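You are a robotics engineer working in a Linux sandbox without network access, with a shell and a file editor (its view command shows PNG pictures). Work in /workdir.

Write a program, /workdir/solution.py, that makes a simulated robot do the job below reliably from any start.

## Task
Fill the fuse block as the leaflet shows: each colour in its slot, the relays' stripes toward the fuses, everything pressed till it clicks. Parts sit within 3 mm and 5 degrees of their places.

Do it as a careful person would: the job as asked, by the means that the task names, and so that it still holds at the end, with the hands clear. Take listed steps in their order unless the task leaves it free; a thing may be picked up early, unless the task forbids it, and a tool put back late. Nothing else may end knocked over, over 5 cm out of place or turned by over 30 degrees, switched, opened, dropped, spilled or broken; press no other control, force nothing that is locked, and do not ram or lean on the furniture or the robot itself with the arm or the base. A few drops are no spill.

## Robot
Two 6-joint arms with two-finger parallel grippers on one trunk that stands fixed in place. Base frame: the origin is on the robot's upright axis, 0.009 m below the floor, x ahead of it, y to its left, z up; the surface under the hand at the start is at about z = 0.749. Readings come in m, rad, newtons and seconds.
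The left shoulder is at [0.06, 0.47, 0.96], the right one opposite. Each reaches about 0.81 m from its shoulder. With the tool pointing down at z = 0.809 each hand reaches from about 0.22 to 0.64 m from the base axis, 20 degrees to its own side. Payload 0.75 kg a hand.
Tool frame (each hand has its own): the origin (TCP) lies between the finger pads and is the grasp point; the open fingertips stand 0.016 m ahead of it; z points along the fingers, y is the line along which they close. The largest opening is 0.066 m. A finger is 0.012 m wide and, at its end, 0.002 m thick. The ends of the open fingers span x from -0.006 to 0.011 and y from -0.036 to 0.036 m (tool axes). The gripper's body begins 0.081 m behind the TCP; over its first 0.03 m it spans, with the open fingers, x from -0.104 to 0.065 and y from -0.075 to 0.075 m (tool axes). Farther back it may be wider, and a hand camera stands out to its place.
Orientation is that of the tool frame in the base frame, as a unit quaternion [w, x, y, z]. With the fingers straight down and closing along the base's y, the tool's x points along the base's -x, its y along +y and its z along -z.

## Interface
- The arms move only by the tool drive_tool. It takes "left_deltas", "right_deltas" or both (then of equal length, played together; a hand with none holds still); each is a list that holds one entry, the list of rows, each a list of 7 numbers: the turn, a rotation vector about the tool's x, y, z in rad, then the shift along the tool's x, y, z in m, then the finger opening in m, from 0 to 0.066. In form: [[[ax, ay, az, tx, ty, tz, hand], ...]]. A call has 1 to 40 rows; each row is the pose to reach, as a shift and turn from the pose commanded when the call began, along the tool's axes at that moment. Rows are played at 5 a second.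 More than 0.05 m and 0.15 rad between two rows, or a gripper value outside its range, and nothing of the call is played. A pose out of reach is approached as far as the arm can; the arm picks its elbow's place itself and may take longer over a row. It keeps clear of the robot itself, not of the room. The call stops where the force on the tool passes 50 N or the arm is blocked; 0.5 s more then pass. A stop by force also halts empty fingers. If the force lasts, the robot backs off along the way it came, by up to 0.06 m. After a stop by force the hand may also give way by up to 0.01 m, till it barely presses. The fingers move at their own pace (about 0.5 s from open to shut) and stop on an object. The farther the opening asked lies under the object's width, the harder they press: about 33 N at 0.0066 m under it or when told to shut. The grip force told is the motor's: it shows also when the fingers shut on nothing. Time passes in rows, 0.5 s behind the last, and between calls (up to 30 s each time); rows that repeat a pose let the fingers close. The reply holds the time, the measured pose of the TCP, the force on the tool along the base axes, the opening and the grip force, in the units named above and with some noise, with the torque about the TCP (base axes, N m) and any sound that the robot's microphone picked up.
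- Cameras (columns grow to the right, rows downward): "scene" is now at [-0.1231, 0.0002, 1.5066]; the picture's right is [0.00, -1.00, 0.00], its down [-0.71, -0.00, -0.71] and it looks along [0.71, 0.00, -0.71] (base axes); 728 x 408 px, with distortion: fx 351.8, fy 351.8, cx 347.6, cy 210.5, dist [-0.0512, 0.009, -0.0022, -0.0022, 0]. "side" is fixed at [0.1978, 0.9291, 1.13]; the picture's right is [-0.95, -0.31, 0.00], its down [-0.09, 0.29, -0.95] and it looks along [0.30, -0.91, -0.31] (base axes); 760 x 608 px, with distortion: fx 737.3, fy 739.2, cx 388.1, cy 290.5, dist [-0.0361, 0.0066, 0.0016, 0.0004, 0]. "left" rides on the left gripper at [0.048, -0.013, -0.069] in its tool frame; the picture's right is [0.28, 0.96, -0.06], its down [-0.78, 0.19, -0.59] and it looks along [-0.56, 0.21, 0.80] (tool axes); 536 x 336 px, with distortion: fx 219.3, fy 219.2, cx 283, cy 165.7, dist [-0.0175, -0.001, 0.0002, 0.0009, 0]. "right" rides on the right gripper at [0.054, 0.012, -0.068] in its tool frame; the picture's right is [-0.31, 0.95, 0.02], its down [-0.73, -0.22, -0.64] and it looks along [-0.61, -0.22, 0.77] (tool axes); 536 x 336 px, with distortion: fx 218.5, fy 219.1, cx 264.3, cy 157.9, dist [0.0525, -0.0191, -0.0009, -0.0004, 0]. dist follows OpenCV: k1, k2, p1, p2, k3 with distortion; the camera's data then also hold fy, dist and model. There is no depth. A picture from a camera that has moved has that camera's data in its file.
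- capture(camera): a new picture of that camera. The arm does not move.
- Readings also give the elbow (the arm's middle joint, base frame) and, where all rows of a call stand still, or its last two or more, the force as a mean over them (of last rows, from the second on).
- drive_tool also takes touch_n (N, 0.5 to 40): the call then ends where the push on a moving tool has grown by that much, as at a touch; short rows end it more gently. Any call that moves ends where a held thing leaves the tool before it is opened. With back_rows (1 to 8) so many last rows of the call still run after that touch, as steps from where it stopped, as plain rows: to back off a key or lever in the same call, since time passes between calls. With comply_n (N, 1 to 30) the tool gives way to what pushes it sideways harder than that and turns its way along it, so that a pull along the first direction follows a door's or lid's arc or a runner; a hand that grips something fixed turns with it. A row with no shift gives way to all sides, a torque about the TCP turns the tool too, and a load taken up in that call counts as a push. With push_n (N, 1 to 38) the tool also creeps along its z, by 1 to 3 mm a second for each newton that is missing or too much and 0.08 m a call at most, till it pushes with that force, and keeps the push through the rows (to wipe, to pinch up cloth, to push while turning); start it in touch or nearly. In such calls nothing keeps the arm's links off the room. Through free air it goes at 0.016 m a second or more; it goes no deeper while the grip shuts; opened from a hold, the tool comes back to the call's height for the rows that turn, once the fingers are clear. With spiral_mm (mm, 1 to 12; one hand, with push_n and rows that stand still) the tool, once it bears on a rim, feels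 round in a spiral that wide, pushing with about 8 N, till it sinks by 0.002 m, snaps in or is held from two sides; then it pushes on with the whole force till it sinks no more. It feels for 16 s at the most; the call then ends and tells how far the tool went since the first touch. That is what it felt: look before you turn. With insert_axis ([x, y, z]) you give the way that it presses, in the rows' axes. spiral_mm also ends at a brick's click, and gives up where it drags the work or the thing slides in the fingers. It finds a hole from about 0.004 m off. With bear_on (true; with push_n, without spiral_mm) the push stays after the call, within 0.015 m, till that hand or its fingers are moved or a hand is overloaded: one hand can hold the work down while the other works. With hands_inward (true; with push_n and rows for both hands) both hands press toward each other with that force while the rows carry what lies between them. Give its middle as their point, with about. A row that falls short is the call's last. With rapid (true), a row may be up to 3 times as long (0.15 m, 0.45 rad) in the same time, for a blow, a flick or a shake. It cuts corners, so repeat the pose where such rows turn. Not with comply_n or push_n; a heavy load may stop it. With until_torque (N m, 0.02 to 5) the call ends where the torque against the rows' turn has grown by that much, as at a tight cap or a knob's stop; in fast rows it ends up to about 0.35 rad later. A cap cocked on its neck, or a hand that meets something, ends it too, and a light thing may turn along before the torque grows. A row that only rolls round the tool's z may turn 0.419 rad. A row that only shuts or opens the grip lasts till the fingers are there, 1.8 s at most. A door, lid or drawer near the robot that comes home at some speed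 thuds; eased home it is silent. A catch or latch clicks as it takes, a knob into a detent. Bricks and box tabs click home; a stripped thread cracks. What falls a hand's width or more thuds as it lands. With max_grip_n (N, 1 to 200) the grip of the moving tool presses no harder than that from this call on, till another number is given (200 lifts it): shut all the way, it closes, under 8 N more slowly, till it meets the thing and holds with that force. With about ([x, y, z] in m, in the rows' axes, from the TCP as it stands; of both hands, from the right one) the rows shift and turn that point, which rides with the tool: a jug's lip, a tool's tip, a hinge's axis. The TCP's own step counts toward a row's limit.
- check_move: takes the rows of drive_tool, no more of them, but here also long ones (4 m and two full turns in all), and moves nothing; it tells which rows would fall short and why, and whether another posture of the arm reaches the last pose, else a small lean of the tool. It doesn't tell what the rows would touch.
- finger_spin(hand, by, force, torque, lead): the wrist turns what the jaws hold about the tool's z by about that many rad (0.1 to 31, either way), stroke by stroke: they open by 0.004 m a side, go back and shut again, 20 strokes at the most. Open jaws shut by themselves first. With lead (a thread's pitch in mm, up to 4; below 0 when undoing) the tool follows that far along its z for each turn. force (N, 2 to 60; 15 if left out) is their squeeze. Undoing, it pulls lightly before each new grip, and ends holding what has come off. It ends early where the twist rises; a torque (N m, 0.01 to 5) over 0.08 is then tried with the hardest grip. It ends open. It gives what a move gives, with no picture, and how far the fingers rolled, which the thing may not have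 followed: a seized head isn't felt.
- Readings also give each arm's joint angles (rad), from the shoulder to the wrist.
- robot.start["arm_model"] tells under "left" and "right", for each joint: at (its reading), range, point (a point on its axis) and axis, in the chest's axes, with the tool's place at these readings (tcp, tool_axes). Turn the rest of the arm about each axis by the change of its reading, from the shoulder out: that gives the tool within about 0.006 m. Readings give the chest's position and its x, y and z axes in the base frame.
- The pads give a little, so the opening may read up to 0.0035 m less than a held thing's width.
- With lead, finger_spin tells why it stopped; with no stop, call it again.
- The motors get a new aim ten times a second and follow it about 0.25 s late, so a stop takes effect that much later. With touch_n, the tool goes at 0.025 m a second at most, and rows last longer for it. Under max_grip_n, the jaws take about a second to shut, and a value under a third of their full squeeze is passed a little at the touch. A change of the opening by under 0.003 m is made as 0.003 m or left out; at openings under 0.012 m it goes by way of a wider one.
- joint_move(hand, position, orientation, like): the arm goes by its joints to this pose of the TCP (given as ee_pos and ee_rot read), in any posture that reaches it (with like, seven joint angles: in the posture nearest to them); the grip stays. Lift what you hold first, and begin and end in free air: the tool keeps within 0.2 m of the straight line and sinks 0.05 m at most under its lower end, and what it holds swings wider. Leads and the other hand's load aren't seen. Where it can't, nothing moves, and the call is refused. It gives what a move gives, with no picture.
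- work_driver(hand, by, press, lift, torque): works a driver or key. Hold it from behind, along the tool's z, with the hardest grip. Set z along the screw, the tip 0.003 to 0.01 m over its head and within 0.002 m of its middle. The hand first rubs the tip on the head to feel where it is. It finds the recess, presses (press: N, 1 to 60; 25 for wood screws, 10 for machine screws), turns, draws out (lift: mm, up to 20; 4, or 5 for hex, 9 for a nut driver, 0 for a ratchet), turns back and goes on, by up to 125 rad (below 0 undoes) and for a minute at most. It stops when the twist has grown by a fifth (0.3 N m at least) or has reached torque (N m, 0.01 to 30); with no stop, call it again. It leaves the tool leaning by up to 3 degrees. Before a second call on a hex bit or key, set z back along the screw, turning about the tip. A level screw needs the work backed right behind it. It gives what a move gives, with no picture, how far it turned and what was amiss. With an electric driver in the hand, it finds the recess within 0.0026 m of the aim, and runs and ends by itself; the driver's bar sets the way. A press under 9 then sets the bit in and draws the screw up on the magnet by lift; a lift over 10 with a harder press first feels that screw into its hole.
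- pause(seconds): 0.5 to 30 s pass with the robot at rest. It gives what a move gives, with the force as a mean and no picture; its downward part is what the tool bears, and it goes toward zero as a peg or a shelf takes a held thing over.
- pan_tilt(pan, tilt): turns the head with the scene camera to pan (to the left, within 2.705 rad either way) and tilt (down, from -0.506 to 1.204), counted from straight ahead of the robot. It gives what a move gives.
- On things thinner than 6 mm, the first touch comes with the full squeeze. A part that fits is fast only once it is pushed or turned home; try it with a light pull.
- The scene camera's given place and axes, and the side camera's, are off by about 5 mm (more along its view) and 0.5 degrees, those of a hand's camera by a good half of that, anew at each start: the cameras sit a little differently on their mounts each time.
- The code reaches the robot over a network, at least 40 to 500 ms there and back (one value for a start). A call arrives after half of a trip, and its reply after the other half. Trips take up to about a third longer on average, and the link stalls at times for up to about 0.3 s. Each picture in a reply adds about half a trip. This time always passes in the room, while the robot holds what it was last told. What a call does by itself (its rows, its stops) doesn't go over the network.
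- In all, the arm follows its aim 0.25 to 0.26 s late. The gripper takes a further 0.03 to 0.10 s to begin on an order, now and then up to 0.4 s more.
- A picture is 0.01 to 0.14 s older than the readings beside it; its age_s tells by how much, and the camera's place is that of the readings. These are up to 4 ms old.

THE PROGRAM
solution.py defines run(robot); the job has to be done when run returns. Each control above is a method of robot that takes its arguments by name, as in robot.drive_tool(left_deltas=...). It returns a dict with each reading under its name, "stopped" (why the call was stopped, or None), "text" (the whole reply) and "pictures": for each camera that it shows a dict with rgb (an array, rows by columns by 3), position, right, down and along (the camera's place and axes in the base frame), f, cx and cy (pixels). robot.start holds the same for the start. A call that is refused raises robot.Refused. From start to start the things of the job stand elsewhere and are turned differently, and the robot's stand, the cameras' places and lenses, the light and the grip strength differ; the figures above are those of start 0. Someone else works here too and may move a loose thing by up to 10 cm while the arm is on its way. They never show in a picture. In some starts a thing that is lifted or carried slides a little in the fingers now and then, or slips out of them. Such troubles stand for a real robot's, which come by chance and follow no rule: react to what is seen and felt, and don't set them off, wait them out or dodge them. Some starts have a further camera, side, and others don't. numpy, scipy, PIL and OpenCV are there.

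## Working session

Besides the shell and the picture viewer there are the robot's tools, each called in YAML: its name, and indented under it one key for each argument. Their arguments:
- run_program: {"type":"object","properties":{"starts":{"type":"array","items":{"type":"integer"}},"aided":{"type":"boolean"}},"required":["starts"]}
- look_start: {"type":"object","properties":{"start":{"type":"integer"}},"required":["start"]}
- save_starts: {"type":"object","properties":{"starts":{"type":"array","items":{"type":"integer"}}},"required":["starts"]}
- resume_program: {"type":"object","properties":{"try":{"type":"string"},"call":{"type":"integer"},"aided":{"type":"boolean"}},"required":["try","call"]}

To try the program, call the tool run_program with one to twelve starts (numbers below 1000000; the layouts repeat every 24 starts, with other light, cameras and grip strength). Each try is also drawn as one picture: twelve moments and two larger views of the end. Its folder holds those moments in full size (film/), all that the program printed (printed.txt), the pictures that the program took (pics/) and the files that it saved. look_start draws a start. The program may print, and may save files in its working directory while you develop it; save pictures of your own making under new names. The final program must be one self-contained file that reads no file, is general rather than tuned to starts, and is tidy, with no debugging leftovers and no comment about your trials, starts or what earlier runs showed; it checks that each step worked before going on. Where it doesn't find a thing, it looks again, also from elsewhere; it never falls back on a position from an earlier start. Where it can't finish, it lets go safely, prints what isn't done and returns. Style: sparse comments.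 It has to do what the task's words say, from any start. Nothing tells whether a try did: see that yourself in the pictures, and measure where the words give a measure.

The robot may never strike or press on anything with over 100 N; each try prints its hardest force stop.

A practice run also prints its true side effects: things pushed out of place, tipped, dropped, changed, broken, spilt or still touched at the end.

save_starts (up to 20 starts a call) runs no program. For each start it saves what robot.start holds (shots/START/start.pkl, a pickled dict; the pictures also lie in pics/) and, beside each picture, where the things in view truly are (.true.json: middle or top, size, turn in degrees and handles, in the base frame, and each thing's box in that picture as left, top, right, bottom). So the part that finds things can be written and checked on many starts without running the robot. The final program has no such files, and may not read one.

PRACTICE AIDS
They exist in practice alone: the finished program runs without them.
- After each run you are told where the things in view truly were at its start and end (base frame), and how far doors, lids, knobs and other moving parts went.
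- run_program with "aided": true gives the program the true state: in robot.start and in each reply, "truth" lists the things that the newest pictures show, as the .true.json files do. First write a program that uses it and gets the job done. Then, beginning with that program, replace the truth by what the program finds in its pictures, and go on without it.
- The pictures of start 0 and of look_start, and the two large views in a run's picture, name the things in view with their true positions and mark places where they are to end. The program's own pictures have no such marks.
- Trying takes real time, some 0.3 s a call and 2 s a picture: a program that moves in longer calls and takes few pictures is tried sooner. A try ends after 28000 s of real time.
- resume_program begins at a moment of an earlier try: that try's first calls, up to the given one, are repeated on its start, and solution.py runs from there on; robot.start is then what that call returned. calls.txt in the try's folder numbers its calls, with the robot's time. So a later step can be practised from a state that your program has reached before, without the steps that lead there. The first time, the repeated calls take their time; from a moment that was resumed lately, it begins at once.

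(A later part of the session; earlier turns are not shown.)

```bash
cd /workdir && cat src/80_job.py src/dbg.py lib.py sm.py fv.py ed.py t11.py t2.py; free -m; nproc; df -h . | tail -1
```

```text
# ---------------------------------------------------------------- the job

TRIES = 6
SWEEP = np.array([(0.58, 0.17), (0.44, 0.17), (0.32, 0.08), (0.3, 0.28), (0.32, 0.46), (0.45, 0.33), (0.48, 0.47),
                  (0.57, 0.33), (0.66, 0.46), (0.69, 0.3)])


class Job:
    def __init__(self, robot):
        self.rig = Rig(robot)

    def set_up(self):
        rig = self.rig
        rig.locate_block()
        views = []
        for arm in rig.arms:
            rig.calibrate(arm)
            views += self.sweep(arm, SWEEP * [1, -arm.side])
        self.colours = read_leaflet(rig)
        note("colours", self.colours)
        self.take_stock(views)

    def wanted(self):
        return collections.Counter(part for seat, part in enumerate(zip(SOCKETS, self.colours)) if seat not in self.rig.seated)

    def sweep(self, arm, spots):
        rig, views = self.rig, []
        for spot in spots:
            q, sight = rig.viewpoints(arm, np.r_[spot, rig.table + 0.055], 0.2, 0.4)
            if len(q):
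                views.append(rig.look(arm, q[np.argmin(norm(sight - UP) + 0.15 * abs(q - arm.q).max(1))]))
                rig.see_block(views[-1])
        return views

    def take_stock(self, views):
        """Finds the trays and all loose parts anew, from these views and an overview."""
        rig = self.rig
        overview = rig.overview()
        rig.see_block(overview)
        for view in views:
            view.T = rig.camera(view)
        rig.trays = find_trays(rig, overview, views)
        pockets = [(0, WHITE, point) for shape, T in rig.trays if shape is TRAYS[1] for point in apply(T, POCKETS)]
        rig.parts = []
        self.add_parts(views + [overview], pockets)

    def add_parts(self, views, extra=(), near=None):
        rig = self.rig
        for view in views:
            find_paints(rig, view)
        spots = [spot for spot in spot_paints(rig, views) if spot[0] > 0.18 and (near is None or norm(spot[2] - near) < 0.15)]
        rig.parts = find_parts(rig, views, [*extra, *spots], self.wanted())
        note("stock", *(describe(part) for part in rig.parts if near is None or norm(part.T[:3, 3] - near) < 0.15))

    def inspect(self, arm, part):
        """Measures a part from close by, and looks around if it is gone."""
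        rig, point = self.rig, part.T[:3, 3]
        q, sight = rig.viewpoints(arm, point + UP * 0.004, 0.15)
        if len(q) < 20:
            q, sight = map(np.concatenate, zip((q, sight), rig.viewpoints(arm, point + UP * 0.004, 0.22, 0.4)))
        axis = unit(part.T[:3, 2 if abs(part.T[2, 2]) < 0.7 else 1] * [1, 1, 0]) * 0.8
        views, stale, found = [], np.zeros(len(q)), None
        for wish in (0, -axis, axis, np.cross(axis, UP), np.cross(UP, axis))[:len(q)]:
            i = np.argmin(norm(sight - unit(UP + wish)) + 0.12 * abs(q - arm.q).max(1) + stale)
            stale += 2 * ramp(norm(sight - sight[i]), 0.5, 0)
            views.append(rig.look(arm, q[i]))
            find_paints(rig, views[-1])
            if len(views) >= min(3, len(q)):
                shown = [view.around(point) for view in views]
                kinds = [kind for kind in KINDS if kind is part.kind or part.worth < 0.85 and part.colour in kind.colours]
                fits = [fit_part(rig, kind, shown, point, known=part.T) for kind in kinds]
                found = max(filter(None, fits), key=lambda fit: fit.worth, default=None)
                if not found or found.worth > 0.65 and found.margin > 0.025:
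                    break
        note(" inspect", arm.name, len(views), describe(part), "->", found and describe(found), found and mm(found.T[:3, 3] - point),
             found and round(found.margin, 2), *[film(view, (found or part).kind, (found or part).T) for view in views])
        rig.parts.remove(part)
        if found and max(found.worth, found.share - 0.2) > 0.5:
            found.checked, found.failed = True, part.failed
            rig.parts = [other for other in rig.parts if not found.overlaps(other)] + [found]
        elif views:
            self.add_parts(views, near=point)

    def search(self, kind):
        """Looks again for a part that is missing: first at doubtful finds, then everywhere."""
        rig = self.rig
        doubtful = [part for part in rig.parts if not part.checked and set(part.kind.colours) & set(kind.colours)]
        wanted = self.wanted()
        have = collections.Counter((part.kind, part.colour) for part in rig.parts)
        doubtful = [part for part in doubtful if have[part.kind, part.colour] > wanted[part.kind, part.colour]]
        for part in doubtful:
            if part in rig.parts:
                self.inspect(rig.arms[int(part.T[1, 3] < 0)], part)
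        if not doubtful:
            self.take_stock([view for arm in rig.arms
                             for view in self.sweep(arm, SWEEP * [1, -arm.side] + np.random.uniform(-0.05, 0.05, SWEEP.shape))])

    def choose(self, route):
        """The part that is easiest to bring to a seat, freshly measured, and how to take it."""
        rig, fresh = self.rig, None
        for _ in range(6):
            parts = [part for part in rig.parts if part.kind is route.kind and part.colour == self.colours[route.seat]]
            if not parts:
                break
            takes = [(route.start(part), part) for part in parts]
            take, part = min(takes, key=lambda pair: min(pair[0].cost, 50) + 10 * ramp(pair[1].worth, 0.7, 0.4) - 3 * (pair[1] is fresh))
            note(" plan", *(f"{t.cost:.1f}" for t, _ in takes), take.arm.name, describe(part))
            if part is fresh:
                return (part, take) if np.isfinite(take.cost) else (None, None)
            self.inspect(take.arm if np.isfinite(take.cost) else rig.arms[int(part.T[1, 3] < 0)], part)
            fresh = rig.parts[-1] if rig.parts and rig.parts[-1].checked else None
        return None, None

    def advance(self, seat):
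        """Brings a part into a seat, or one step nearer to it."""
        rig = self.rig
        route = Route(rig, SOCKETS[seat], seat)
        part, take = self.choose(route)
        if not part:
            return self.search(route.kind)
        hold = Hold(rig, part, take)
        part.failed.append(take.grip)
        note(" take", round(take.cost, 1), "tilt", round(np.arccos(-(part.T @ take.approach)[2, 2]) / DEG), round(np.arccos(-take.grip[2, 2]) / DEG),
             "lean", round(norm(gap(take.grip, take.approach)[3:]) / DEG), mm(apply(take.grip, PAD_MIDDLE)), mm(take.width), mm(take.opening))
        hold.pick(take)
        try:
            hold.lift()
            hold.examine()
            home, place = route.destination(hold, True)
            if home is not None:
                try:
                    hold.insert(home)
                    rig.seated[seat] = route.kind, home
                    note("SEATED", seat)
                    return hold.release(0.004)
                except Trouble as trouble:
                    note("TROUBLE", trouble)
                    hold.lift()
                place = route.destination(hold, False)[1]
            hold.set_down(part.T if place is None else place)
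        except Lost:
            note("LOST", hold.pose()[:3, 3])
            spot = hold.pose()[:3, 3]
            self.add_parts(self.sweep(hold.arm, spot[:2] + grid((-0.05, 0.05), (-0.05, 0.05))), near=np.r_[spot[:2], rig.table + 0.03])

    def fill(self):
        rig = self.rig
        for row in np.arange(len(SEATS)).reshape(3, -1):
            places = apply(rig.block(), SEATS[row])
            far = np.min([norm(places - arm.shoulder) for arm in rig.arms], 0)
            first = far + [(SOCKETS[seat] is CAN) - (SOCKETS[seat] is CAP) for seat in row]
            for seat in row[np.argsort(-first)].tolist():
                for _ in range(TRIES):
                    if seat in rig.seated:
                        break
                    checkpoint(self, seat)
                    try:
                        self.advance(seat)
                    except Trouble as trouble:
                        note("TROUBLE", trouble)
        rig.use(None)


import pickle, time, traceback
np.set_printoptions(precision=4, suppress=True, linewidth=170)
LOG = []
class Spy:
    def __init__(s, robot):
        s.r = robot; s.start = robot.start; s.Refused = robot.Refused; s.truth = robot.start.get('truth'); s.n = 0; s.last=dict(robot.start); SPY[0] = s
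    def __getattr__(s, name):
        def f(**kw):
            r = getattr(s.r, name)(**kw); s.n += 1
            s.truth = r.get('truth', s.truth); s.last.update(r)
            odd = [l for l in r['text'].split('\n') if not l.startswith(('time_s', 'left_', 'right_', 'chest', 'head', 'taken')) and 'joints allow' not in l]
            if odd: note('   #', name, odd)
            return r
        return f
def near(robot, p):
    t = min(robot.truth, key=lambda t: norm(np.array(t['centre']) - p) + (t['name']=='fuse block'))
    return t
def mm(v): return (np.asarray(v) * 1e3).round(1)
NOTES = []
SPY = [None]
def note(*a):
    s = SPY[0]
    line = (f"{s.n} {s.last['time_s']} " if s else '') + ' '.join(str(x) for x in a)
    if s: open('notes.txt', 'a').write(line + '\n')
    else: print(line)
import io
class Pk(pickle.Pickler):
    def persistent_id(s, o):
        if isinstance(o, type) and globals().get(o.__name__) is o and o.__module__ == Pk.__module__: return 'g:' + o.__name__
        if type(o).__name__ in ('Spy', 'Fake'): return 'robot'
        if type(o).__name__ == 'Kind': return 'k:' + o.name
    def reducer_override(s, o):
        if isinstance(o, View): return object.__new__, (View,), {k: v for k, v in o.__dict__.items() if k not in ('lab', 'edges', 'tints', 'hsv')}
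        return NotImplemented
class Un(pickle.Unpickler):
    def persistent_load(s, p): return SPY[0] if p == 'robot' else globals()[p[2:]] if p[0] == 'g' else globals()[p[2:].upper()]
import gzip
def save(o, path):
    with gzip.open(path, 'wb', 1) as f: Pk(f).dump(o)
def load(path): return Un(gzip.open(path, 'rb')).load()

FILM = []; T0 = time.time()
def describe(p): return f"{COLOURS[p.colour]}-{p.kind.name}({p.T[0,3]:.2f},{p.T[1,3]:.2f},t{np.arccos(np.clip(p.T[2,2],-1,1))/DEG:.0f},w{p.worth:.2f})"
def draw(a,shape,v,T,f=lambda u:u,col=(255,0,255)):
    u,n,w=outline(shape,v,T)
    for p in f(u[w>.1]): cv2.circle(a,tuple(np.round(np.clip(p,-999,999)*8).astype(int).tolist()),6,col,-1,cv2.LINE_AA,3)
def crop(v,p,fits=(),size=160,half=.032,text=''):
    u=v.project(p); k=size/2/(v.f[0]*half/max(.02,v.depth(p)))
    a=cv2.warpAffine(v.rgb,np.c_[np.eye(2)*k,size/2-u*k],(size,size),flags=cv2.INTER_CUBIC)
    for sh,T in fits: draw(a,sh,v,T,lambda x:(x-u)*k+size/2)
    cv2.putText(a,text,(2,12),0,.42,(0,0,0),3);cv2.putText(a,text,(2,12),0,.42,(255,255,255),1); return a
def film(view, kind, T):
    v = copy.copy(view); v.paints = None; v.arm = v.arm and v.arm.name
    v.rgb = cv2.imencode('.jpg', v.rgb, [cv2.IMWRITE_JPEG_QUALITY, 96, cv2.IMWRITE_JPEG_SAMPLING_FACTOR, cv2.IMWRITE_JPEG_SAMPLING_FACTOR_444])[1]; v.hidden = cv2.imencode('.png', v.hidden)[1]
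    FILM.append((v, kind, T)); return f'f{len(FILM)-1}'
CHECK = {}
def checkpoint(job, seat):
    note('==== seat', seat, SOCKETS[seat].name, COLOURS[job.colours[seat]], 'cpu', round(time.process_time()), 'wall', round(time.time() - T0))
    f = io.BytesIO(); Pk(f).dump(job); CHECK[SPY[0].n] = f.getvalue()
    if len(CHECK) > LIMIT: raise KeyboardInterrupt
def run(robot):
    robot = Spy(robot)
    try:
        if RESUME:
            job = Un(io.BytesIO(load(f'/workdir/runs/{RESUME[0]}/check.pkl')[RESUME[1]])).load(); robot.n = RESUME[1]
        else:
            job = Job(robot); job.set_up()
        job.fill()
    except KeyboardInterrupt: pass
    except Exception: print(traceback.format_exc())
    finally: save(FILM, 'film.pkl'); save(CHECK, 'check.pkl')
    print('seated', len(job.rig.seated), 'steps', len(CHECK))
import os; os.environ["OPENBLAS_NUM_THREADS"]="1"
import glob,json,sys
for f in sorted(glob.glob('/workdir/src/[1-9]*.py'))+['/workdir/src/dbg.py']: exec(compile(open(f).read(),f,'exec'))
from mont import mont
S=[0,24,1,25,2,3,4,5,6,7,8,9,34,11,12,13,14,15,16,17,18,19,20,21,22,23]
def truth(s):
    T={}
    for f in glob.glob(f'/workdir/shots/{s}/pics/*.true.json'):
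        for t in json.load(open(f))['things']: T[tuple(t['centre'])]=t
    return list(T.values())
def start(s): return pickle.load(open(f'/workdir/shots/{s}/start.pkl','rb'))
class Fake:
    def __init__(s,n): s.start=start(n) if isinstance(n,int) else n

import os
if os.path.exists('/workdir/v/a.png'): os.remove('/workdir/v/a.png')
RUNS={int(d.split('start')[1]):d for d in sorted(glob.glob('/workdir/runs/01[678]_*'))}
def data(s): return load(RUNS[s]+'/data.pkl')
def prep(s):
    D=data(s); rig=D['rig']
    for v in D['cal']+D['leaf']+D['survey']+[v for t,vs in D['close'] for v in vs]+[D['scene'],D['scene2']]: v.T=rig.camera(v)
    return D,rig
def pmap(f,xs):
    import multiprocessing as mp
    with mp.get_context('fork').Pool(2) as p: return p.map(f,xs,1)
cv2.setNumThreads(0)
def prep2(s):
    D,rig=prep(s); grey={}
    D['all']=D['cal']+D['leaf']+D['survey']+[v for t,vs in D['close'] for v in vs]+[D['scene'],D['scene2']]
    P=apply(rig.block(),grid((-90,-45,0,45,90),(-60,-50,-40,-25,-5,10,40,60),[0])*MM)
    for arm in rig.arms+[None]:
        grey[arm]=np.median([np.median(sample(v.rgb,v.project(P))[v.shows(v.project(P))],0) for v in D['cal']+[D['scene']] if v.arm is arm],0)
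    for v in D['all']: v.grey=grey[v.arm]
    f=f'/workdir/cache/trays{s}.pkl'
    if not os.path.exists(f): pickle.dump([(TRAYS.index(sh),T) for sh,T in find_trays(rig,D['scene'],D['survey'])],open(f,'wb'))
    rig.trays=[(TRAYS[i],T) for i,T in pickle.load(open(f,'rb'))]
    return D,rig
PAL=np.array([(255,0,0),(255,128,0),(255,255,0),(0,255,0),(0,80,255),(200,0,255),(255,255,255)])
def pv(v): return np.clip(v.paints@PAL,0,255).astype(np.uint8)
def check(r,s,n): return Un(io.BytesIO(load(f'/workdir/runs/{r:03d}_start{s}/check.pkl')[n])).load()
import sys,glob,re
# one line for each step
def steps(d):
    try: t=open(d+'/notes.txt').read()
    except: return []
    return re.split(r'(?m)^(?=\d+ [\d.]+ ====)',t)[1:]
def line(b):
    o=[]; L=b.strip().split('\n'); h=L[0].split(); o.append(f'{h[0]} s{h[4]} {h[6][:3]}-{h[5]}'); press=None
    for l in L[1:]:
        w=l.split()[2:]; r=' '.join(w)
        if not w: continue
        if w[0]!='press' and w[0]!='#' and press: o.append(press); press=None
        if w[0]=='inspect':
            f=re.findall(r' f(\d+)',r); o.append(f"I{w[1][0]}{w[2]}:{w[5][w[5].find('('):] if w[3].split('(')[0]==w[5].split('(')[0] else w[3]+'>'+w[5]}f{f[0] if f else ''}")
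        elif w[0]=='plan' and min(float(x) for x in w[1:-2])>60: o.append('inf')
        elif w[0]=='take': o.append(f'T{w[1]}/{w[3]}/{w[4]}'+(f'/L{w[6]}' if w[6]!='0' else '')+('y' if w[-2]=='8.9' else 'z' if float(w[-2])>33 else ''))
        elif w[0]=='hover' and float(w[1])<.55: o.append('hov'+w[1])
        elif w[0]=='held' and float(w[1])<.5: o.append('held'+w[1]+w[-1])
        elif w[0]=='height': o.append('h%.0f'%float(w[1]))
        elif w[0]=='press': press=f'P{w[1]}@{w[2]}'
        elif w[0]=='block' and w[1]=='0': o.append('b0')
        elif w[0]=='SEATED': o.append('OK')
        elif w[0] in('down','stock','stripes'): o.append(w[0])
        elif w[0].isupper() or w[0]=='tight': o.append(r[:60])
        elif w[0]=='#' and 'snap' not in r: o.append(r[:130])
    return ' '.join(o)
if __name__=='__main__':
  for a in sys.argv[1:]:
    r,_,ss=a.partition('/')
    for d in [f'runs/{int(r):03d}_start{s}' for s in ss.split(',')] if ss else sorted(glob.glob(f'runs/{int(r):03d}_*')):
        S=steps(d); print('##',d,S and S[-1].split('\n')[0])
        for b in S: print(line(b))
# fv.py [-s size] [-f] run:idx,idx-idx ...
exec(open('lib.py').read())
def unfilm(v):
    v=copy.copy(v); v.rgb=cv2.imdecode(v.rgb,1); v.hidden=cv2.imdecode(v.hidden,0); return v
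if __name__=='__main__':
    ims=[]; size=160; full=False; half=.032; bare=False
    for a in sys.argv[1:]:
        if a=='-f': full=True; continue
        if a=='-b': bare=True; continue
        if a[:2]=='-s': size=int(a[2:]); continue
        if a[:2]=='-h': half=float(a[2:]); continue
        r,ix=a.split(':'); r,s=r.split('/'); F=load(f'runs/{int(r):03d}_start{s}/film.pkl')
        for x in ix.split(','):
            x=x.split('-')
            for i in range(int(x[0]),min(len(F),int(x[-1])+1)):
                v,k,T=F[i]; v=unfilm(v)
                if full:
                    im=v.rgb.copy(); bare or draw(im,k.shape,v,T); cv2.putText(im,f'{s}:{i}',(2,12),0,.45,(255,0,255),1); ims.append(im)
                else: ims.append(crop(v,T[:3,3],[] if bare else [(k.shape,T)],size,half,f'{s}:{i}'))
    mont(ims,'v/a.png',min(len(ims),3 if full else 1600//size))
def sub(f,a,b,n=1):
    import glob
    f=glob.glob(f'/workdir/src/{f}_*.py')[0] if isinstance(f,int) else f
    s=open(f).read(); assert a in s,(f,a); open(f,'w').write(s.replace(a,b,n))
def cut(f,a,b,new):
    import glob
    f=glob.glob(f'/workdir/src/{f}_*.py')[0] if isinstance(f,int) else f
    s=open(f).read(); i=s.index(a); j=s.index(b,i+1) if b else len(s); open(f,'w').write(s[:i]+new+s[j:])
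exec(open('lib.py').read())
WANT=[(RELAY,BLACK),(RELAY,WHITE),(RELAY,BLACK),(RELAY,BLACK),(RELAY,WHITE),(CAN,WHITE)]+[(FUSE,c) for c in (BLUE,GREEN,ORANGE,YELLOW,RED,GREEN,YELLOW,RED,YELLOW,BLUE,ORANGE)]+[(CAP,RED)]
def one(s):
    D,rig=prep2(s); rig.parts=[p for p in load(f'cache/parts{s}.pkl')[:18] if p.worth>.55]; t0=time.time(); out=[]
    for p in rig.parts: p.failed=[]
    for seat in [5]+list(range(5))+list(range(6,18)):
        kind,c=WANT[seat]; r=Route(rig,kind,seat)
        ps=sorted([p for p in rig.parts if p.kind is kind],key=lambda p:p.colour!=c)
        if ps:
            ts=[(r.start(p),p) for p in ps if p.colour==ps[0].colour]
            t,p=min(ts,key=lambda x:x[0].cost); rig.parts.remove(p)
            out.append(f"{t.cost:.1f}"+'z'*(not t.firm)+(f'[{seat} fin{min(f.min() for f in r.finish.values()):.1f} {p.T[:2,3].round(2)} {p.T[2,2]:.1f}]' if t.cost>11 else ''))
        rig.seated[seat]=kind,r.homes[0]
    print(s,round(time.time()-t0),*out)
print([len(grips_of(k).cost) for k in KINDS])
pmap(one,eval(sys.argv[1]) if sys.argv[1:] else sorted(RUNS))
exec(open('lib.py').read())
KN={'blade fuse':FUSE,'cube relay':RELAY,'flasher can':CAN}
def one(s):
    D,rig=prep2(s); t0=time.time(); vs=D['survey']+[D['scene']]
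    for v in vs: find_paints(rig,v)
    sp=[x for x in spot_paints(rig,vs) if x[0]>.18]+[(0,WHITE,p) for sh,T in rig.trays if sh is TRAYS[1] for p in apply(T,POCKETS)]
    parts=find_parts(rig,vs,sp)
    for P in parts:
        P.ims=[crop(v,P.T[:3,3],[(P.kind.shape,P.T)],128,text=f'{s} {P.kind.name} {COLOURS[P.colour]}' if not i else f'{P.worth:.2f} {P.fill:.2f} {P.margin:.2f}') for i,v in enumerate(views_of(rig,vs,P.T[:3,3],2))]
    save(parts,f'cache/parts{s}.pkl'); print(s,len(sp),len(parts),round(time.time()-t0),end='; ',flush=True)
pmap(one,eval(sys.argv[1]) if sys.argv[1:] else sorted(RUNS))
               total        used        free      shared  buff/cache   available
Mem:            3984         335        3406          13         473        3649
Swap:              0           0           0
2
/dev/vda        252G  4.3G   77G   6% /
```

```bash
cd /workdir && python3 sm.py 20/2,0,1 | cut -c1-260; ls runs | tail -30 | tr '\n' ' '; ls runs/020_start2 runs/020_start3
```

```text
## runs/020_start2 771 1258.5 ==== seat 17 cap red cpu 243 wall 2823
80 s5 whi-can Ir3:(0.25,-0.40,t90,w0.88)f0 T0.4/45/47 h-4 P43@7.1 FAILED f7 h-4 P43@7.3 FAILED f9 h-4 P43@6.7 FAILED f11 TROUBLE the part would not go in down
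137 s5 whi-can Ir3:(0.27,0.02,t90,w0.83)f12 T0.4/43/47 h-7 P20@-0.7 OK
164 s0 bla-relay Ir3:(0.35,-0.29,t72,w0.91)f19 T0.6/28/44 b0 h-6 P27@-2.3 OK
193 s1 whi-relay Ir3:(0.36,-0.22,t90,w0.88)f26 T0.4/52/38 h-4 P27@0.4 OK
221 s2 bla-relay Ir3:(0.46,-0.32,t0,w0.96)f33 T0.5/20/20 h-6 P20@-0.9 OK
249 s3 bla-relay Ir3:(0.37,-0.49,t90,w0.90)f40 T0.4/52/38 h-4 P33@-1.1 OK
276 s4 whi-relay Ir3:(0.45,-0.38,t0,w0.96)f47 T0.5/10/10 h-4 P20@-0.3 OK
301 s6 blu-fuse Il3:(0.51,0.12,t0,w0.88)f54 T1.2/41/41y h-5 P27@-1.9 OK
329 s7 gre-fuse Il3:(0.59,0.26,t102,w0.87)f61 T1.7/48/54 h-4 P33@-2.8 OK
360 s8 ora-fuse Il3:(0.56,0.11,t0,w0.91)f68 T2.1/47/47 h-7 P27@-4.7 OK
386 s9 yel-fuse Ir3:(0.30,-0.06,t90,w0.91)f75 T6.8/0/90 down
406 s9 yel-fuse Ir3:(0.27,0.02,t90,w0.89)f80 T1.5/52/38 h-4 P33@-1.5 OK
434 s10 red-fuse Il3:(0.43,0.12,t99,w0.82)f87 T6.8/9/90 down
456 s10 red-fuse Ir3:(0.27,-0.00,t90,w0.89)f92 T1.8/52/38 h-6 P33@-3.8 OK
487 s11 gre-fuse Il3:(0.72,0.25,t90,w0.84)f99 T35.2/44/90z down
509 s11 gre-fuse Il3:(0.27,0.00,t90,w0.86)f104 T7.0/0/90 down
529 s11 gre-fuse Ir3:(0.36,0.00,t90,w0.89)f109 T1.9/52/38 b0 b0 b0 b0 h-5 P33@-1.9 OK
569 s12 yel-fuse Il3:(0.52,0.17,t0,w0.94)f118 T0.7/28/28y b0 h-5 P33@-1.6 OK
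599 s13 red-fuse Il3:(0.56,0.16,t0,w0.86)f125 T0.9/34/34y h-4 P33@-1.8 OK
628 s14 yel-fuse Il3:(0.62,0.32,t90,w0.88)f132 T2.2/30/60 h-4 P33@-1.2 OK
657 s15 blu-fuse Il3:(0.42,0.29,t90,w0.85)f139 T7.1/10/80 down
675 s15 blu-fuse Ir3:(0.27,-0.00,t90,w0.93)f144 T1.9/52/38 b0 h-6 P33@-3.9 OK
704 s16 ora-fuse Il3:(0.50,0.34,t90,w0.88)f151 T6.8/0/90 down
725 s16 ora-fuse Ir3:(0.27,-0.00,t90,w0.91)f156 T1.8/52/38 b0 b0 b0 b0 h-6 P33@-2.8 OK
771 s17 red-cap Ir3:(0.24,-0.20,t0,w0.85)f165 T0.7/44/44 h-3 h-3 h-9 P20@-1.6 OK
## runs/020_start0 1068 1795.6 ==== seat 12 fuse yellow cpu 400 wall 3697
81 s5 whi-can Ir3:(0.66,-0.32,t90,w0.88)f0 T5.1/18/100 down
102 s5 whi-can Ir3:(0.27,0.00,t90,w0.87)f5 T0.6/42/50 h-5 P38@-8.9 OK
133 s3 bla-relay Il3:(0.48,0.32,t0,w0.98)f12 T0.7/44/44 h-6 P33@-2.5 OK
163 s4 whi-relay Il3:(0.47,0.37,t1,w0.83)f19 T1.5/45/44 b0 h-2 h-3 h-3 h-3 P27@1.3 OK
191 s2 bla-relay Ir3:(0.46,-0.38,t90,w0.91)f26 T6.3/46/44 down
211 s2 bla-relay Il3:black-relay(0.27,0.00,t0,w0.91)>Nonef31 stock Ir3:(0.38,-0.26,t90,w0.94)f34 T7.1/40/50 down
239 s2 bla-relay Il3:(0.28,0.08,t0,w0.94)f39 T1.0/20/20 h-4 P27@-0.9 OK
267 s1 whi-relay Ir3:(0.53,-0.14,t90,w0.90)f46 T6.9/40/50 down
287 s1 whi-relay Il3:(0.27,0.00,t0,w1.01)f51 T0.6/10/10 h-2 h-3 P33@-0.3 OK
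319 s0 bla-relay stock
364 s0 bla-relay Ir3:(0.32,0.02,t180,w0.83)f58 T32.2/45/135 down
382 s0 bla-relay Ir3:(0.27,-0.05,t90,w0.92)f63 T4.8/30/120 down
400 s0 bla-relay Il3:(0.31,0.02,t90,w0.87)f68 T0.6/52/38 h-8 P43@2.9 FAILED f75 h-8 P33@-7.1 OK
445 s9 yel-fuse Ir3:(0.52,-0.29,t0,w0.93)f77 T0.9/34/34y h-4 P33@-1.0 OK
473 s10 red-fuse Ir3:(0.49,-0.28,t1,w0.80)f84 T0.9/20/20y h-6 P33@-2.8 OK
502 s8 ora-fuse Ir3:(0.52,-0.24,t0,w0.91)f91 T2.7/44/44y h-4 P33@-1.3 OK
531 s11 gre-fuse Il3:(0.35,0.41,t90,w0.89)f98 T6.8/0/90 down
552 s11 gre-fuse Ir3:(0.27,0.00,t90,w0.89)f103 T1.8/49/41 h-3 P27@0.5 OK
582 s7 gre-fuse Il3:(0.55,0.22,t90,w0.92)f110 T3.2/30/60 down
603 s7 gre-fuse Il3:(0.27,0.00,t90,w0.86)f115 T2.1/30/60 h-4 P27@-1.3 OK
632 s6 blu-fuse Il3:(0.52,0.46,t90,w0.87)f122 T1.8/49/41 h-5 P27@-4.4 OK
660 s15 blu-fuse Ir5:(0.50,-0.23,t54,w0.54)f129 T0.7/6/60 h-3 P27@-0.3 OK
694 s16 ora-fuse stock
740 s16 ora-fuse stock
785 s16 ora-fuse Il3:(0.69,0.35,t90,w0.82)f138 T9.9/20/90z down
805 s16 ora-fuse Ir3:(0.27,-0.00,t90,w0.89)f143 T1.9/46/44 h-5 P27@-3.3 OK
834 s14 yel-fuse Il3:(0.41,0.21,t91,w0.85)f150 T9.3/8/90z down
854 s14 yel-fuse Ir3:(0.27,-0.00,t90,w0.85)f155 T2.0/36/54 h-3 P27@-0.9 OK
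885 s13 red-fuse Il3:(0.39,0.05,t90,w0.85)f162 T4.4/40/50 h-6 P27@-2.6 OK
913 s12 yel-fuse stock
958 s12 yel-fuse stock
1003 s12 yel-fuse Il5:(0.43,-0.00,t119,w0.38)f169 stock Il5:(0.42,-0.03,t68,w0.46)f174 stock stock
1068 s12 yel-fuse
## runs/020_start1 1028 1943.3 ==== seat 13 fuse red cpu 556 wall 3792
78 s5 whi-can Ir3:(0.39,-0.26,t90,w0.88)f0 T0.4/40/50 h-5 P20@-1.3 OK
102 s3 bla-relay Ir3:(0.51,-0.19,t1,w0.96)f7 T0.6/28/28 h-5 P20@0.5 OK
129 s2 bla-relay Ir3:(0.56,-0.39,t90,w0.91)f14 T7.0/20/70 down
149 s2 bla-relay Ir3:(0.27,0.00,t90,w0.89)f19 T3.9/52/38 h-6 P43@-3.7 FAILED f26 b0 h-13 P20@-3.5 OK
190 s1 whi-relay Ir3:(0.51,-0.24,t10,w0.80)f28 T1.9/42/41 h-0 h-6 P27@-1.9 OK
217 s4 whi-relay Ir3:(0.62,-0.22,t91,w0.82)f35 T34.4/26/110 TROUBLE the grip missed
233 s4 whi-relay Ir3:(0.63,-0.22,t90,w0.82)f39 inf stock
285 s4 whi-relay inf Ir3:(0.63,-0.22,t90,w0.86)f42 inf stock
337 s4 whi-relay inf Ir3:(0.63,-0.22,t90,w0.88)f45 inf stock
389 s4 whi-relay inf Ir3:(0.63,-0.22,t90,w0.86)f48 inf stock
441 s4 whi-relay inf Ir3:(0.63,-0.22,t90,w0.85)f51 inf stock
493 s0 bla-relay Ir3:(0.51,-0.40,t90,w0.93)f54 T31.3/10/100 down
514 s0 bla-relay Ir3:(0.27,0.00,t90,w0.87)f59 T31.5/10/100 down
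535 s0 bla-relay Ir3:(0.27,-0.08,t90,w0.88)f64 T31.4/10/100 down
553 s0 bla-relay Ir3:(0.27,0.00,t90,w0.91)f69 T31.7/20/110 held0.42f73 down
574 s0 bla-relay Ir3:(0.27,-0.08,t90,w0.89)f74 T31.6/20/110 down
593 s0 bla-relay Ir3:(0.27,0.01,t90,w0.87)f79 T31.3/10/100 down
613 s9 yel-fuse Il3:(0.53,0.34,t0,w0.87)f84 T0.6/28/28y h-4 P27@-1.5 OK
639 s8 ora-fuse Il3:orange-fuse(0.55,0.24,t0,w0.87)>red-fuse(0.55,0.24,t0,w0.88)f91 Il3:(0.68,0.42,t90,w0.76)f94 T2.8/30/60 h-4 P27@-1.1 OK
673 s10 red-fuse Il3:(0.56,0.29,t0,w0.87)f101 T1.0/38/38y h-5 P27@-3.5 OK
702 s7 gre-fuse Il3:(0.41,0.30,t90,w0.87)f108 T3.2/30/60 h-3 P27@-2.4 OK
730 s6 blu-fuse Il3:(0.51,0.24,t0,w0.89)f115 T0.7/10/10y h-6 P20@-3.3 OK
756 s11 gre-fuse Il3:(0.73,0.36,t90,w0.89)f122 T9.9/44/90z down
777 s11 gre-fuse Ir3:(0.27,0.01,t90,w0.89)f127 T3.2/36/54 h-5 P27@-3.3 OK
807 s15 blu-fuse Il3:(0.58,0.48,t90,w0.85)f134 T1.5/30/60 h-5 P27@-2.8 OK
837 s16 ora-fuse Il3:(0.60,0.42,t90,w0.85)f141
843 s16 ora-fuse stock
888 s16 ora-fuse Il3:orange-fuse(0.56,0.24,t0,w0.87)>red-fuse(0.55,0.24,t0,w0.94)f144 Il3:(0.60,0.42,t90,w0.86)f147
900 s16 ora-fuse stock
945 s16 ora-fuse Il3:orange-fuse(0.55,0.24,t0,w0.78)>red-fuse(0.55,0.24,t13,w0.71)f150 Il3:(0.60,0.42,t90,w0.85)f153
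957 s16 ora-fuse stock
1002 s14 yel-fuse Il3:(0.52,0.46,t90,w0.87)f156 T1.3/30/60 h-4 P27@-1.3 OK
1028 s13 red-fuse
017_start12 017_start13 017_start2 017_start3 017_start34 017_start4 017_start6 017_start7 017_start8 017_start9 018_start14 018_start15 018_start16 018_start17 018_start18 018_start19 018_start20 018_start21 018_start22 018_start23 019_start0 019_start2 020_start0 020_start1 020_start2 020_start3 020_start4 020_start5 020_start6 020_start7 runs/020_start2:
calls.txt
check.pkl
film
film.pkl
film.png
notes.txt
pics
printed.txt
solution.py

runs/020_start3:
notes.txt
pics
printed.txt
solution.py
```

View /workdir/start0/pics/000_scene.png

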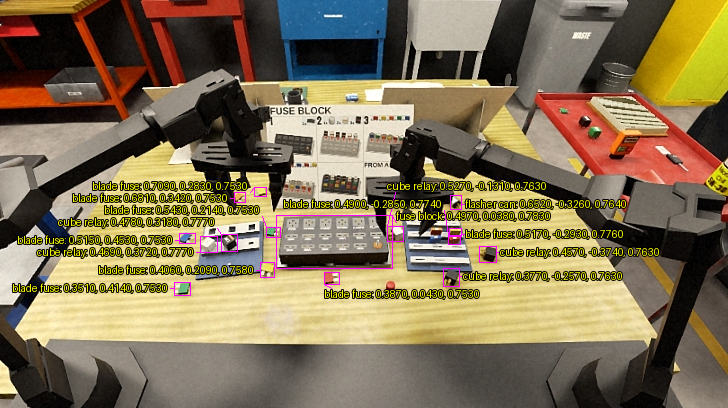

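```bash
cd /workdir && cat runs/020_start2/printed.txt | cut -c1-600 | head -60; python3 sm.py 20/3,4,5,7 | cut -c1-230
```

```text
seated 18 steps 25
## runs/020_start3 547 966.9 ==== seat 10 fuse red cpu 169 wall 1751
78 s5 whi-can Ir3:(0.37,-0.31,t90,w0.94)f0 T1.3/42/50 h-6 P33@-10.5 OK
106 s2 bla-relay Ir3:(0.38,-0.38,t90,w0.94)f7 T3.5/46/44 h-3 P20@0.2 OK
132 s1 whi-relay Il3:(0.49,0.26,t1,w0.85)f14 T0.6/28/28 stripes stripes h11 h11 h11 h11 FAILED f21 stripes h13 h13 h13 h13 FAILED f23 stripes h13 h14 h14 h12 FAILED f25 TROUBLE the part would not go in down
186 s1 whi-relay Il5:white-relay(0.36,0.03,t0,w0.85)>white-can(0.35,0.02,t90,w0.35)f26 stock Ir3:(0.35,0.01,t91,w0.90)f31 T5.7/31/60 down
219 s1 whi-relay Il3:(0.27,-0.10,t90,w0.94)f36 T0.7/30/60 h-2 h-6 P20@-0.9 OK
246 s0 bla-relay Il3:(0.52,0.32,t0,w0.86)f43 T0.5/28/28 h-4 P43@2.5 FAILED f50 stripes h-5 P43@-6.8 FAILED f52 stripes h-9 P43@-7.0 FAILED f54 TROUBLE the part would not go in down
309 s0 bla-relay Il3:(0.36,0.03,t0,w1.04)f55 T0.4/28/28 h-6 P20@-3.5 OK
336 s3 bla-relay Il3:(0.44,0.31,t90,w0.83)f62 T4.6/45/135 down
355 s3 bla-relay Ir3:(0.36,0.03,t90,w0.95)f67 T0.4/46/44 h-4 P27@-1.8 OK
383 s4 whi-relay Ir3:(0.66,-0.27,t90,w0.91)f74 T13.3/30/60 down
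404 s4 whi-relay Ir3:(0.36,0.03,t90,w0.88)f79 T1.6/49/41 h-4 P20@-0.0 OK
430 s8 ora-fuse Ir3:(0.52,-0.36,t0,w0.92)f86 T0.7/28/28y h-5 P27@-1.7 OK
459 s7 gre-fuse Il3:(0.50,0.42,t90,w0.88)f93 T1.8/30/60 h-5 P33@-2.2 OK
489 s6 blu-fuse Il3:(0.34,0.11,t90,w0.89)f100 T1.9/30/60 h-4 P20@-2.0 OK
517 s9 yel-fuse Ir3:(0.48,-0.30,t0,w0.94)f107 T0.6/10/10y h-5 P27@-2.5 OK
547 s10 red-fuse Ir3:(0.52,-0.30,t0,w0.92)f114
## runs/020_start4 1277 2476.7 ==== seat 15 fuse blue cpu 379 wall 6190
76 s5 whi-can Ir3:(0.44,-0.42,t90,w0.88)f0 T0.5/36/54 h-6 P12@-0.5 OK
99 s1 whi-relay Ir3:(0.59,-0.33,t90,w0.90)f7 T7.2/20/70 down
118 s1 whi-relay Ir3:(0.27,-0.01,t90,w0.89)f12 T2.2/40/50 h-3 h-5 P20@1.0 OK
144 s2 bla-relay Ir3:(0.46,-0.24,t0,w0.97)f19 T0.8/34/34 h-5 P20@0.2 OK
168 s0 bla-relay Ir3:(0.59,-0.39,t90,w0.91)f26 T7.1/52/38 down
186 s0 bla-relay Il3:(0.27,-0.01,t0,w1.06)f31 T2.1/20/20 h-4 P20@-3.2 OK
215 s3 bla-relay Ir3:(0.49,-0.46,t90,w0.94)f38 T0.5/46/44 h-6 P20@-2.7 OK
241 s4 whi-relay Ir5:(0.52,-0.24,t25,w0.43)f45 stock
251 s4 whi-relay stock
295 s4 whi-relay Ir5:(0.45,-0.23,t0,w0.35)f50 stock
305 s4 whi-relay stock
351 s4 whi-relay Ir3:(0.47,-0.32,t0,w0.99)f55 T0.5/20/20 h-6 P20@-0.1 OK
377 s8 ora-fuse Il3:(0.57,0.17,t0,w0.95)f62 T1.2/34/34 h-4 P27@-2.2 OK
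407 s7 gre-fuse Il3:(0.39,-0.01,t90,w0.94)f69 T1.8/49/41 h-5 P20@-1.9 OK
434 s6 blu-fuse Il3:(0.52,0.18,t0,w0.90)f76 T1.0/47/47y h-6 P20@-4.4 OK
461 s9 yel-fuse Il3:(0.54,0.23,t1,w0.91)f83 T1.5/49/50 h-6 P20@-3.2 OK
488 s10 red-fuse Il3:(0.58,0.22,t1,w0.89)f90 T2.6/53/54 h-5 # drive_tool ['left hand out of reach, approached as far as the arm can: row 1 (row 1: joint 2 at its end (1 is at the shoulder);  # drive_tool ['left hand out of reach, 
545 s10 red-fuse Ir5:(0.27,-0.01,t90,w0.37)f102 stock Ir3:(0.28,-0.01,t90,w0.89)f107 T1.8/30/60 h-4 P20@-1.3 OK
582 s11 gre-fuse Il3:(0.70,0.40,t90,w0.88)f114 T13.7/10/90z down
605 s11 gre-fuse Ir3:(0.27,-0.02,t90,w0.88)f119 T3.4/30/60 b0 b0 h-4 P20@-1.1 OK
636 s14 yel-fuse Il4:yellow-fuse(0.39,0.25,t90,w0.86)>Nonef127 stock Il3:(0.51,0.44,t90,w0.90)f131 T1.3/49/41 hov0.52 h7 h4 h5 h6 FAILED f138 h5 h2 h5 h4 FAILED f140 h2 h2 h2 h2 FAILED f142 TROUBLE the part would not go in down
700 s14 yel-fuse Il3:(0.27,-0.01,t90,w0.90)f143 T2.3/30/60 h7 h4 h5 h6 FAILED f150 h2 h2 h2 h2 FAILED f152 h2 h-1 h-1 h-1 FAILED f154 TROUBLE the part would not go in down
755 s14 yel-fuse Il3:(0.27,-0.01,t90,w0.88)f155 T2.6/30/60 h6 h5 h5 h5 FAILED f162 h5 h2 h2 h2 FAILED f164 h-0 h-1 h-1 h-2 FAILED f166 TROUBLE the part would not go in down
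810 s14 yel-fuse Il3:(0.27,-0.01,t90,w0.89)f167 T2.6/30/60 h6 h4 h5 h5 FAILED f174 h3 h1 h2 h2 FAILED f176 h1 h-1 h-0 h0 FAILED f178 TROUBLE the part would not go in down
865 s14 yel-fuse Il3:(0.27,-0.01,t90,w0.87)f179 T2.8/30/60 h6 h6 h4 h4 FAILED f186 h3 h2 h0 h2 FAILED f188 h1 h-1 h-0 h-0 FAILED f190 TROUBLE the part would not go in down
920 s14 yel-fuse Il3:(0.27,-0.01,t90,w0.88)f191 T2.3/30/60 h6 h5 h4 h5 FAILED f198 h3 h1 h2 h2 FAILED f200 h-1 h-1 h-1 h-1 FAILED f202 TROUBLE the part would not go in down
975 s13 red-fuse Il3:(0.46,0.36,t90,w0.87)f203 T1.7/30/60 down
996 s13 red-fuse Il3:(0.36,-0.00,t90,w0.89)f208 T1.5/49/41 h6 h6 h6 h6 FAILED f215 h5 h5 h5 h5 FAILED f217 h5 h2 h3 h3 FAILED f219 TROUBLE the part would not go in down
1051 s13 red-fuse Il3:red-fuse(0.36,0.00,t90,w0.89)>Nonef220 stock Il3:(0.36,-0.01,t90,w0.90)f223 T1.5/49/41 h6 h3 h4 h4 FAILED f230 h1 h1 h2 h2 FAILED f232 h3 h-0 h0 h1 FAILED f234 TROUBLE the part would not go in down
1112 s13 red-fuse Il3:(0.36,-0.01,t90,w0.91)f235 T1.7/30/60 h4 h4 h4 h4 FAILED f242 h3 h2 h1 h1 FAILED f244 h-1 h-2 h-2 h-1 FAILED f246 TROUBLE the part would not go in down
1167 s13 red-fuse Il3:(0.36,-0.00,t90,w0.92)f247 T1.5/49/41 h4 h4 h4 h4 FAILED f254 h4 h3 h3 h4 FAILED f256 h4 h2 h3 h3 FAILED f258 TROUBLE the part would not go in down
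1222 s13 red-fuse Il3:(0.36,0.00,t90,w0.91)f259 T1.6/49/41 h3 h5 h4 h4 FAILED f266 h3 h2 h4 h3 FAILED f268 h2 h-0 h0 h0 FAILED f270 TROUBLE the part would not go in down
1277 s15 blu-fuse
## runs/020_start5 1491 3002.2 ==== seat 14 fuse yellow cpu 524 wall 5796
78 s5 whi-can stock
123 s5 whi-can Ir3:(0.59,-0.40,t90,w0.92)f0 T0.5/45/47 h-9 P33@-2.0 OK
152 s3 bla-relay Ir3:(0.52,-0.27,t0,w0.86)f7 T2.4/38/38 h-3 # drive_tool ['right hand out of reach, approached as far as the arm can: row 1 (row 1: joint 2 at its end (1 is at the shoulder); P33@-0.7 OK
180 s4 whi-relay Ir3:(0.53,-0.21,t0,w0.78)f14 T1.2/50/50 h2 h-1 h-1 h-0 FAILED f21 h1 h-2 h-0 h-2 FAILED f23 h3 h-1 h0 h-1 FAILED f25 TROUBLE the part would not go in down
235 s4 whi-relay Ir3:(0.39,0.00,t90,w0.93)f26 T1.2/40/50 h0 h-1 h0 h-1 FAILED f33 h3 h-2 h0 h0 FAILED f35 h1 h-2 h-1 h0 FAILED f37 TROUBLE the part would not go in down
290 s4 whi-relay Ir3:(0.27,-0.07,t90,w0.85)f38 T1.2/40/50 h2 h-2 h-0 h-1 FAILED f45 h0 h-1 h-1 h0 FAILED f47 h1 h-2 h-1 h-2 FAILED f49 TROUBLE the part would not go in down
344 s4 whi-relay Ir3:(0.39,0.00,t90,w0.93)f50 T1.2/40/50 h3 h-0 h-0 h1 FAILED f57 h2 h0 h-1 h-0 FAILED f59 h2 h-2 h-3 h-2 FAILED f61 TROUBLE the part would not go in down
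398 s4 whi-relay Ir3:(0.27,-0.07,t90,w0.93)f62 T1.2/40/50 h3 h-0 h0 h2 FAILED f69 h3 h-2 h1 h0 FAILED f71 h1 h-1 h-1 h-0 FAILED f73 TROUBLE the part would not go in down
452 s4 whi-relay Ir3:(0.39,-0.00,t90,w0.91)f74 T1.2/40/50 h3 h-1 h0 h2 FAILED f81 h2 h1 h-0 h0 FAILED f83 h0 h-1 h-0 h2 FAILED f85 TROUBLE the part would not go in down
507 s2 bla-relay Ir3:(0.46,-0.33,t90,w0.93)f86 T5.3/56/34 down
529 s2 bla-relay Il3:black-relay(0.39,0.00,t0,w0.93)>Nonef91 stock Il3:(0.38,0.04,t90,w0.96)f94 T5.9/49/41 hov0.47 down
555 s2 bla-relay Il3:(0.27,0.08,t0,w0.95)f99 T0.8/34/34 h-1 h-3 h-3 P27@-0.1 OK
583 s1 whi-relay Ir3:(0.27,-0.07,t90,w0.87)f106 T4.9/10/80 down
606 s1 whi-relay Il3:(0.39,0.00,t90,w0.93)f111 T0.5/52/38 stripes h-3 P33@-2.3 OK
635 s0 bla-relay Ir3:black-relay(0.67,-0.31,t90,w0.84)>Nonef118 stock Ir5:(0.58,-0.33,t29,w0.46)f121 stock stock
698 s0 bla-relay inf Ir3:(0.74,-0.25,t90,w0.86)f126 inf stock
750 s0 bla-relay inf Ir3:(0.74,-0.25,t90,w0.89)f129 inf stock
802 s0 bla-relay inf Ir3:(0.74,-0.25,t90,w0.88)f132 inf stock
854 s0 bla-relay inf Ir3:(0.74,-0.25,t90,w0.86)f135 inf stock
906 s0 bla-relay inf Ir3:(0.74,-0.25,t90,w0.87)f138 inf stock
958 s9 yel-fuse Il3:(0.31,0.01,t90,w0.89)f141 T2.6/30/60 h-4 P20@-2.2 OK
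984 s10 red-fuse Il3:(0.51,0.28,t0,w0.88)f148 T2.0/44/44y h-9 P20@-2.9 OK
1009 s8 ora-fuse Il3:(0.52,0.23,t0,w0.88)f155 T0.7/28/28y h-4 P20@-1.2 OK
1035 s11 gre-fuse Il3:(0.51,0.38,t90,w0.81)f162 T7.8/17/90 down
1054 s11 gre-fuse Ir3:(0.27,-0.00,t90,w0.93)f167 T1.9/52/38 h1 h-2 h-1 h0 FAILED f174 h0 h-3 h-3 P43@-7.3 FAILED f176 h1 h-3 h-4 P43@-7.8 FAILED f178 TROUBLE the part would not go in down
1121 s11 gre-fuse Ir5:(0.37,0.00,t90,w0.38)f179 stock Ir3:(0.36,-0.01,t90,w0.89)f184 T1.8/52/38 h2 h-2 h-2 h-0 FAILED f191 h-1 h-4 P43@-6.3 FAILED f193 h-0 h-4 P43@-6.8 FAILED f195 TROUBLE the part would not go in down
1196 s11 gre-fuse Ir5:(0.27,-0.00,t90,w0.37)f196 stock Ir3:(0.27,-0.01,t90,w0.94)f201 T2.9/52/38 h2 h-1 h-0 h0 FAILED f208 h0 h-3 P43@-8.0 FAILED f210 h-0 h-3 P43@-8.1 FAILED f212 TROUBLE the part would not go in down
1271 s11 gre-fuse Ir5:(0.36,-0.00,t90,w0.38)f213 stock Ir3:(0.36,-0.01,t90,w0.92)f218 T1.8/52/38 h2 h-1 h-0 h0 FAILED f225 h1 h-3 h-2 h-1 FAILED f227 h-1 h-3 P43@-5.6 FAILED f229 TROUBLE the part would not go in down
1340 s11 gre-fuse Ir5:(0.27,0.00,t90,w0.37)f230 stock Ir3:(0.27,-0.01,t90,w0.92)f235 T2.3/52/38 h2 h1 h-0 h2 FAILED f242 h4 h-3 h-1 h-0 FAILED f244 h-0 h-2 h-2 h-2 FAILED f246 TROUBLE the part would not go in down
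1405 s7 gre-fuse Il3:(0.67,0.32,t90,w0.92)f247 T1.7/49/41 h-7 P20@-3.9 OK
1431 s6 blu-fuse Il3:(0.48,0.22,t0,w0.90)f254 T0.6/10/10y h-3 h-5 P27@-2.8 OK
1462 s15 blu-fuse Il3:(0.47,0.40,t90,w0.89)f261 T1.4/43/47 h-4 P20@-5.1 OK
1491 s14 yel-fuse
## runs/020_start7 516 979.3 ==== seat 1 relay white cpu 491 wall 1758
76 s5 whi-can Ir3:(0.64,-0.26,t90,w0.90)f0 T1.2/51/47 h-5 P43@-12.4 FAILED f7 # drive_tool ['stopped in row 4 (right hand): the held thing left the tool; the commanded pose is now the measured one'] TROUBLE the part slipped out LO
118 s5 whi-can stock
162 s5 whi-can Il5:(0.50,0.45,t90,w0.42)f8 stock stock
215 s5 whi-can inf Il5:(0.80,0.33,t90,w0.37)f13 stock stock
270 s5 whi-can inf Il5:(0.79,0.33,t90,w0.43)f18 stock stock
325 s5 whi-can Il5:white-can(0.50,0.45,t90,w0.54)>white-relay(0.50,0.45,t18,w0.43)f23 stock Il3:(0.38,0.40,t90,w0.91)f28 Ir3:(0.64,-0.19,t90,w0.93)f31 Il5:white-relay(0.51,0.33,t0,w0.56)>white-can(0.51,0.33,t90,w0.41)f34 stock
359 s4 whi-relay Il3:(0.38,0.40,t90,w0.92)f39 T6.8/40/50 down
381 s4 whi-relay Il3:(0.27,-0.00,t0,w1.01)f44 T1.0/20/20 h-3 P33@0.3 OK
412 s3 bla-relay Il3:(0.44,0.44,t1,w0.98)f51 T0.5/20/20 h-4 P33@-0.9 OK
442 s2 bla-relay Il3:(0.40,0.37,t90,w0.93)f58 T6.0/52/38 down
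464 s2 bla-relay Il3:(0.27,0.00,t0,w0.99)f63 T0.4/10/10 h-5 P33@-2.5 OK
494 s1 whi-relay Ir3:(0.64,-0.19,t90,w0.91)f70 T36.5/13/90/L13 down
516 s1 whi-relay
```

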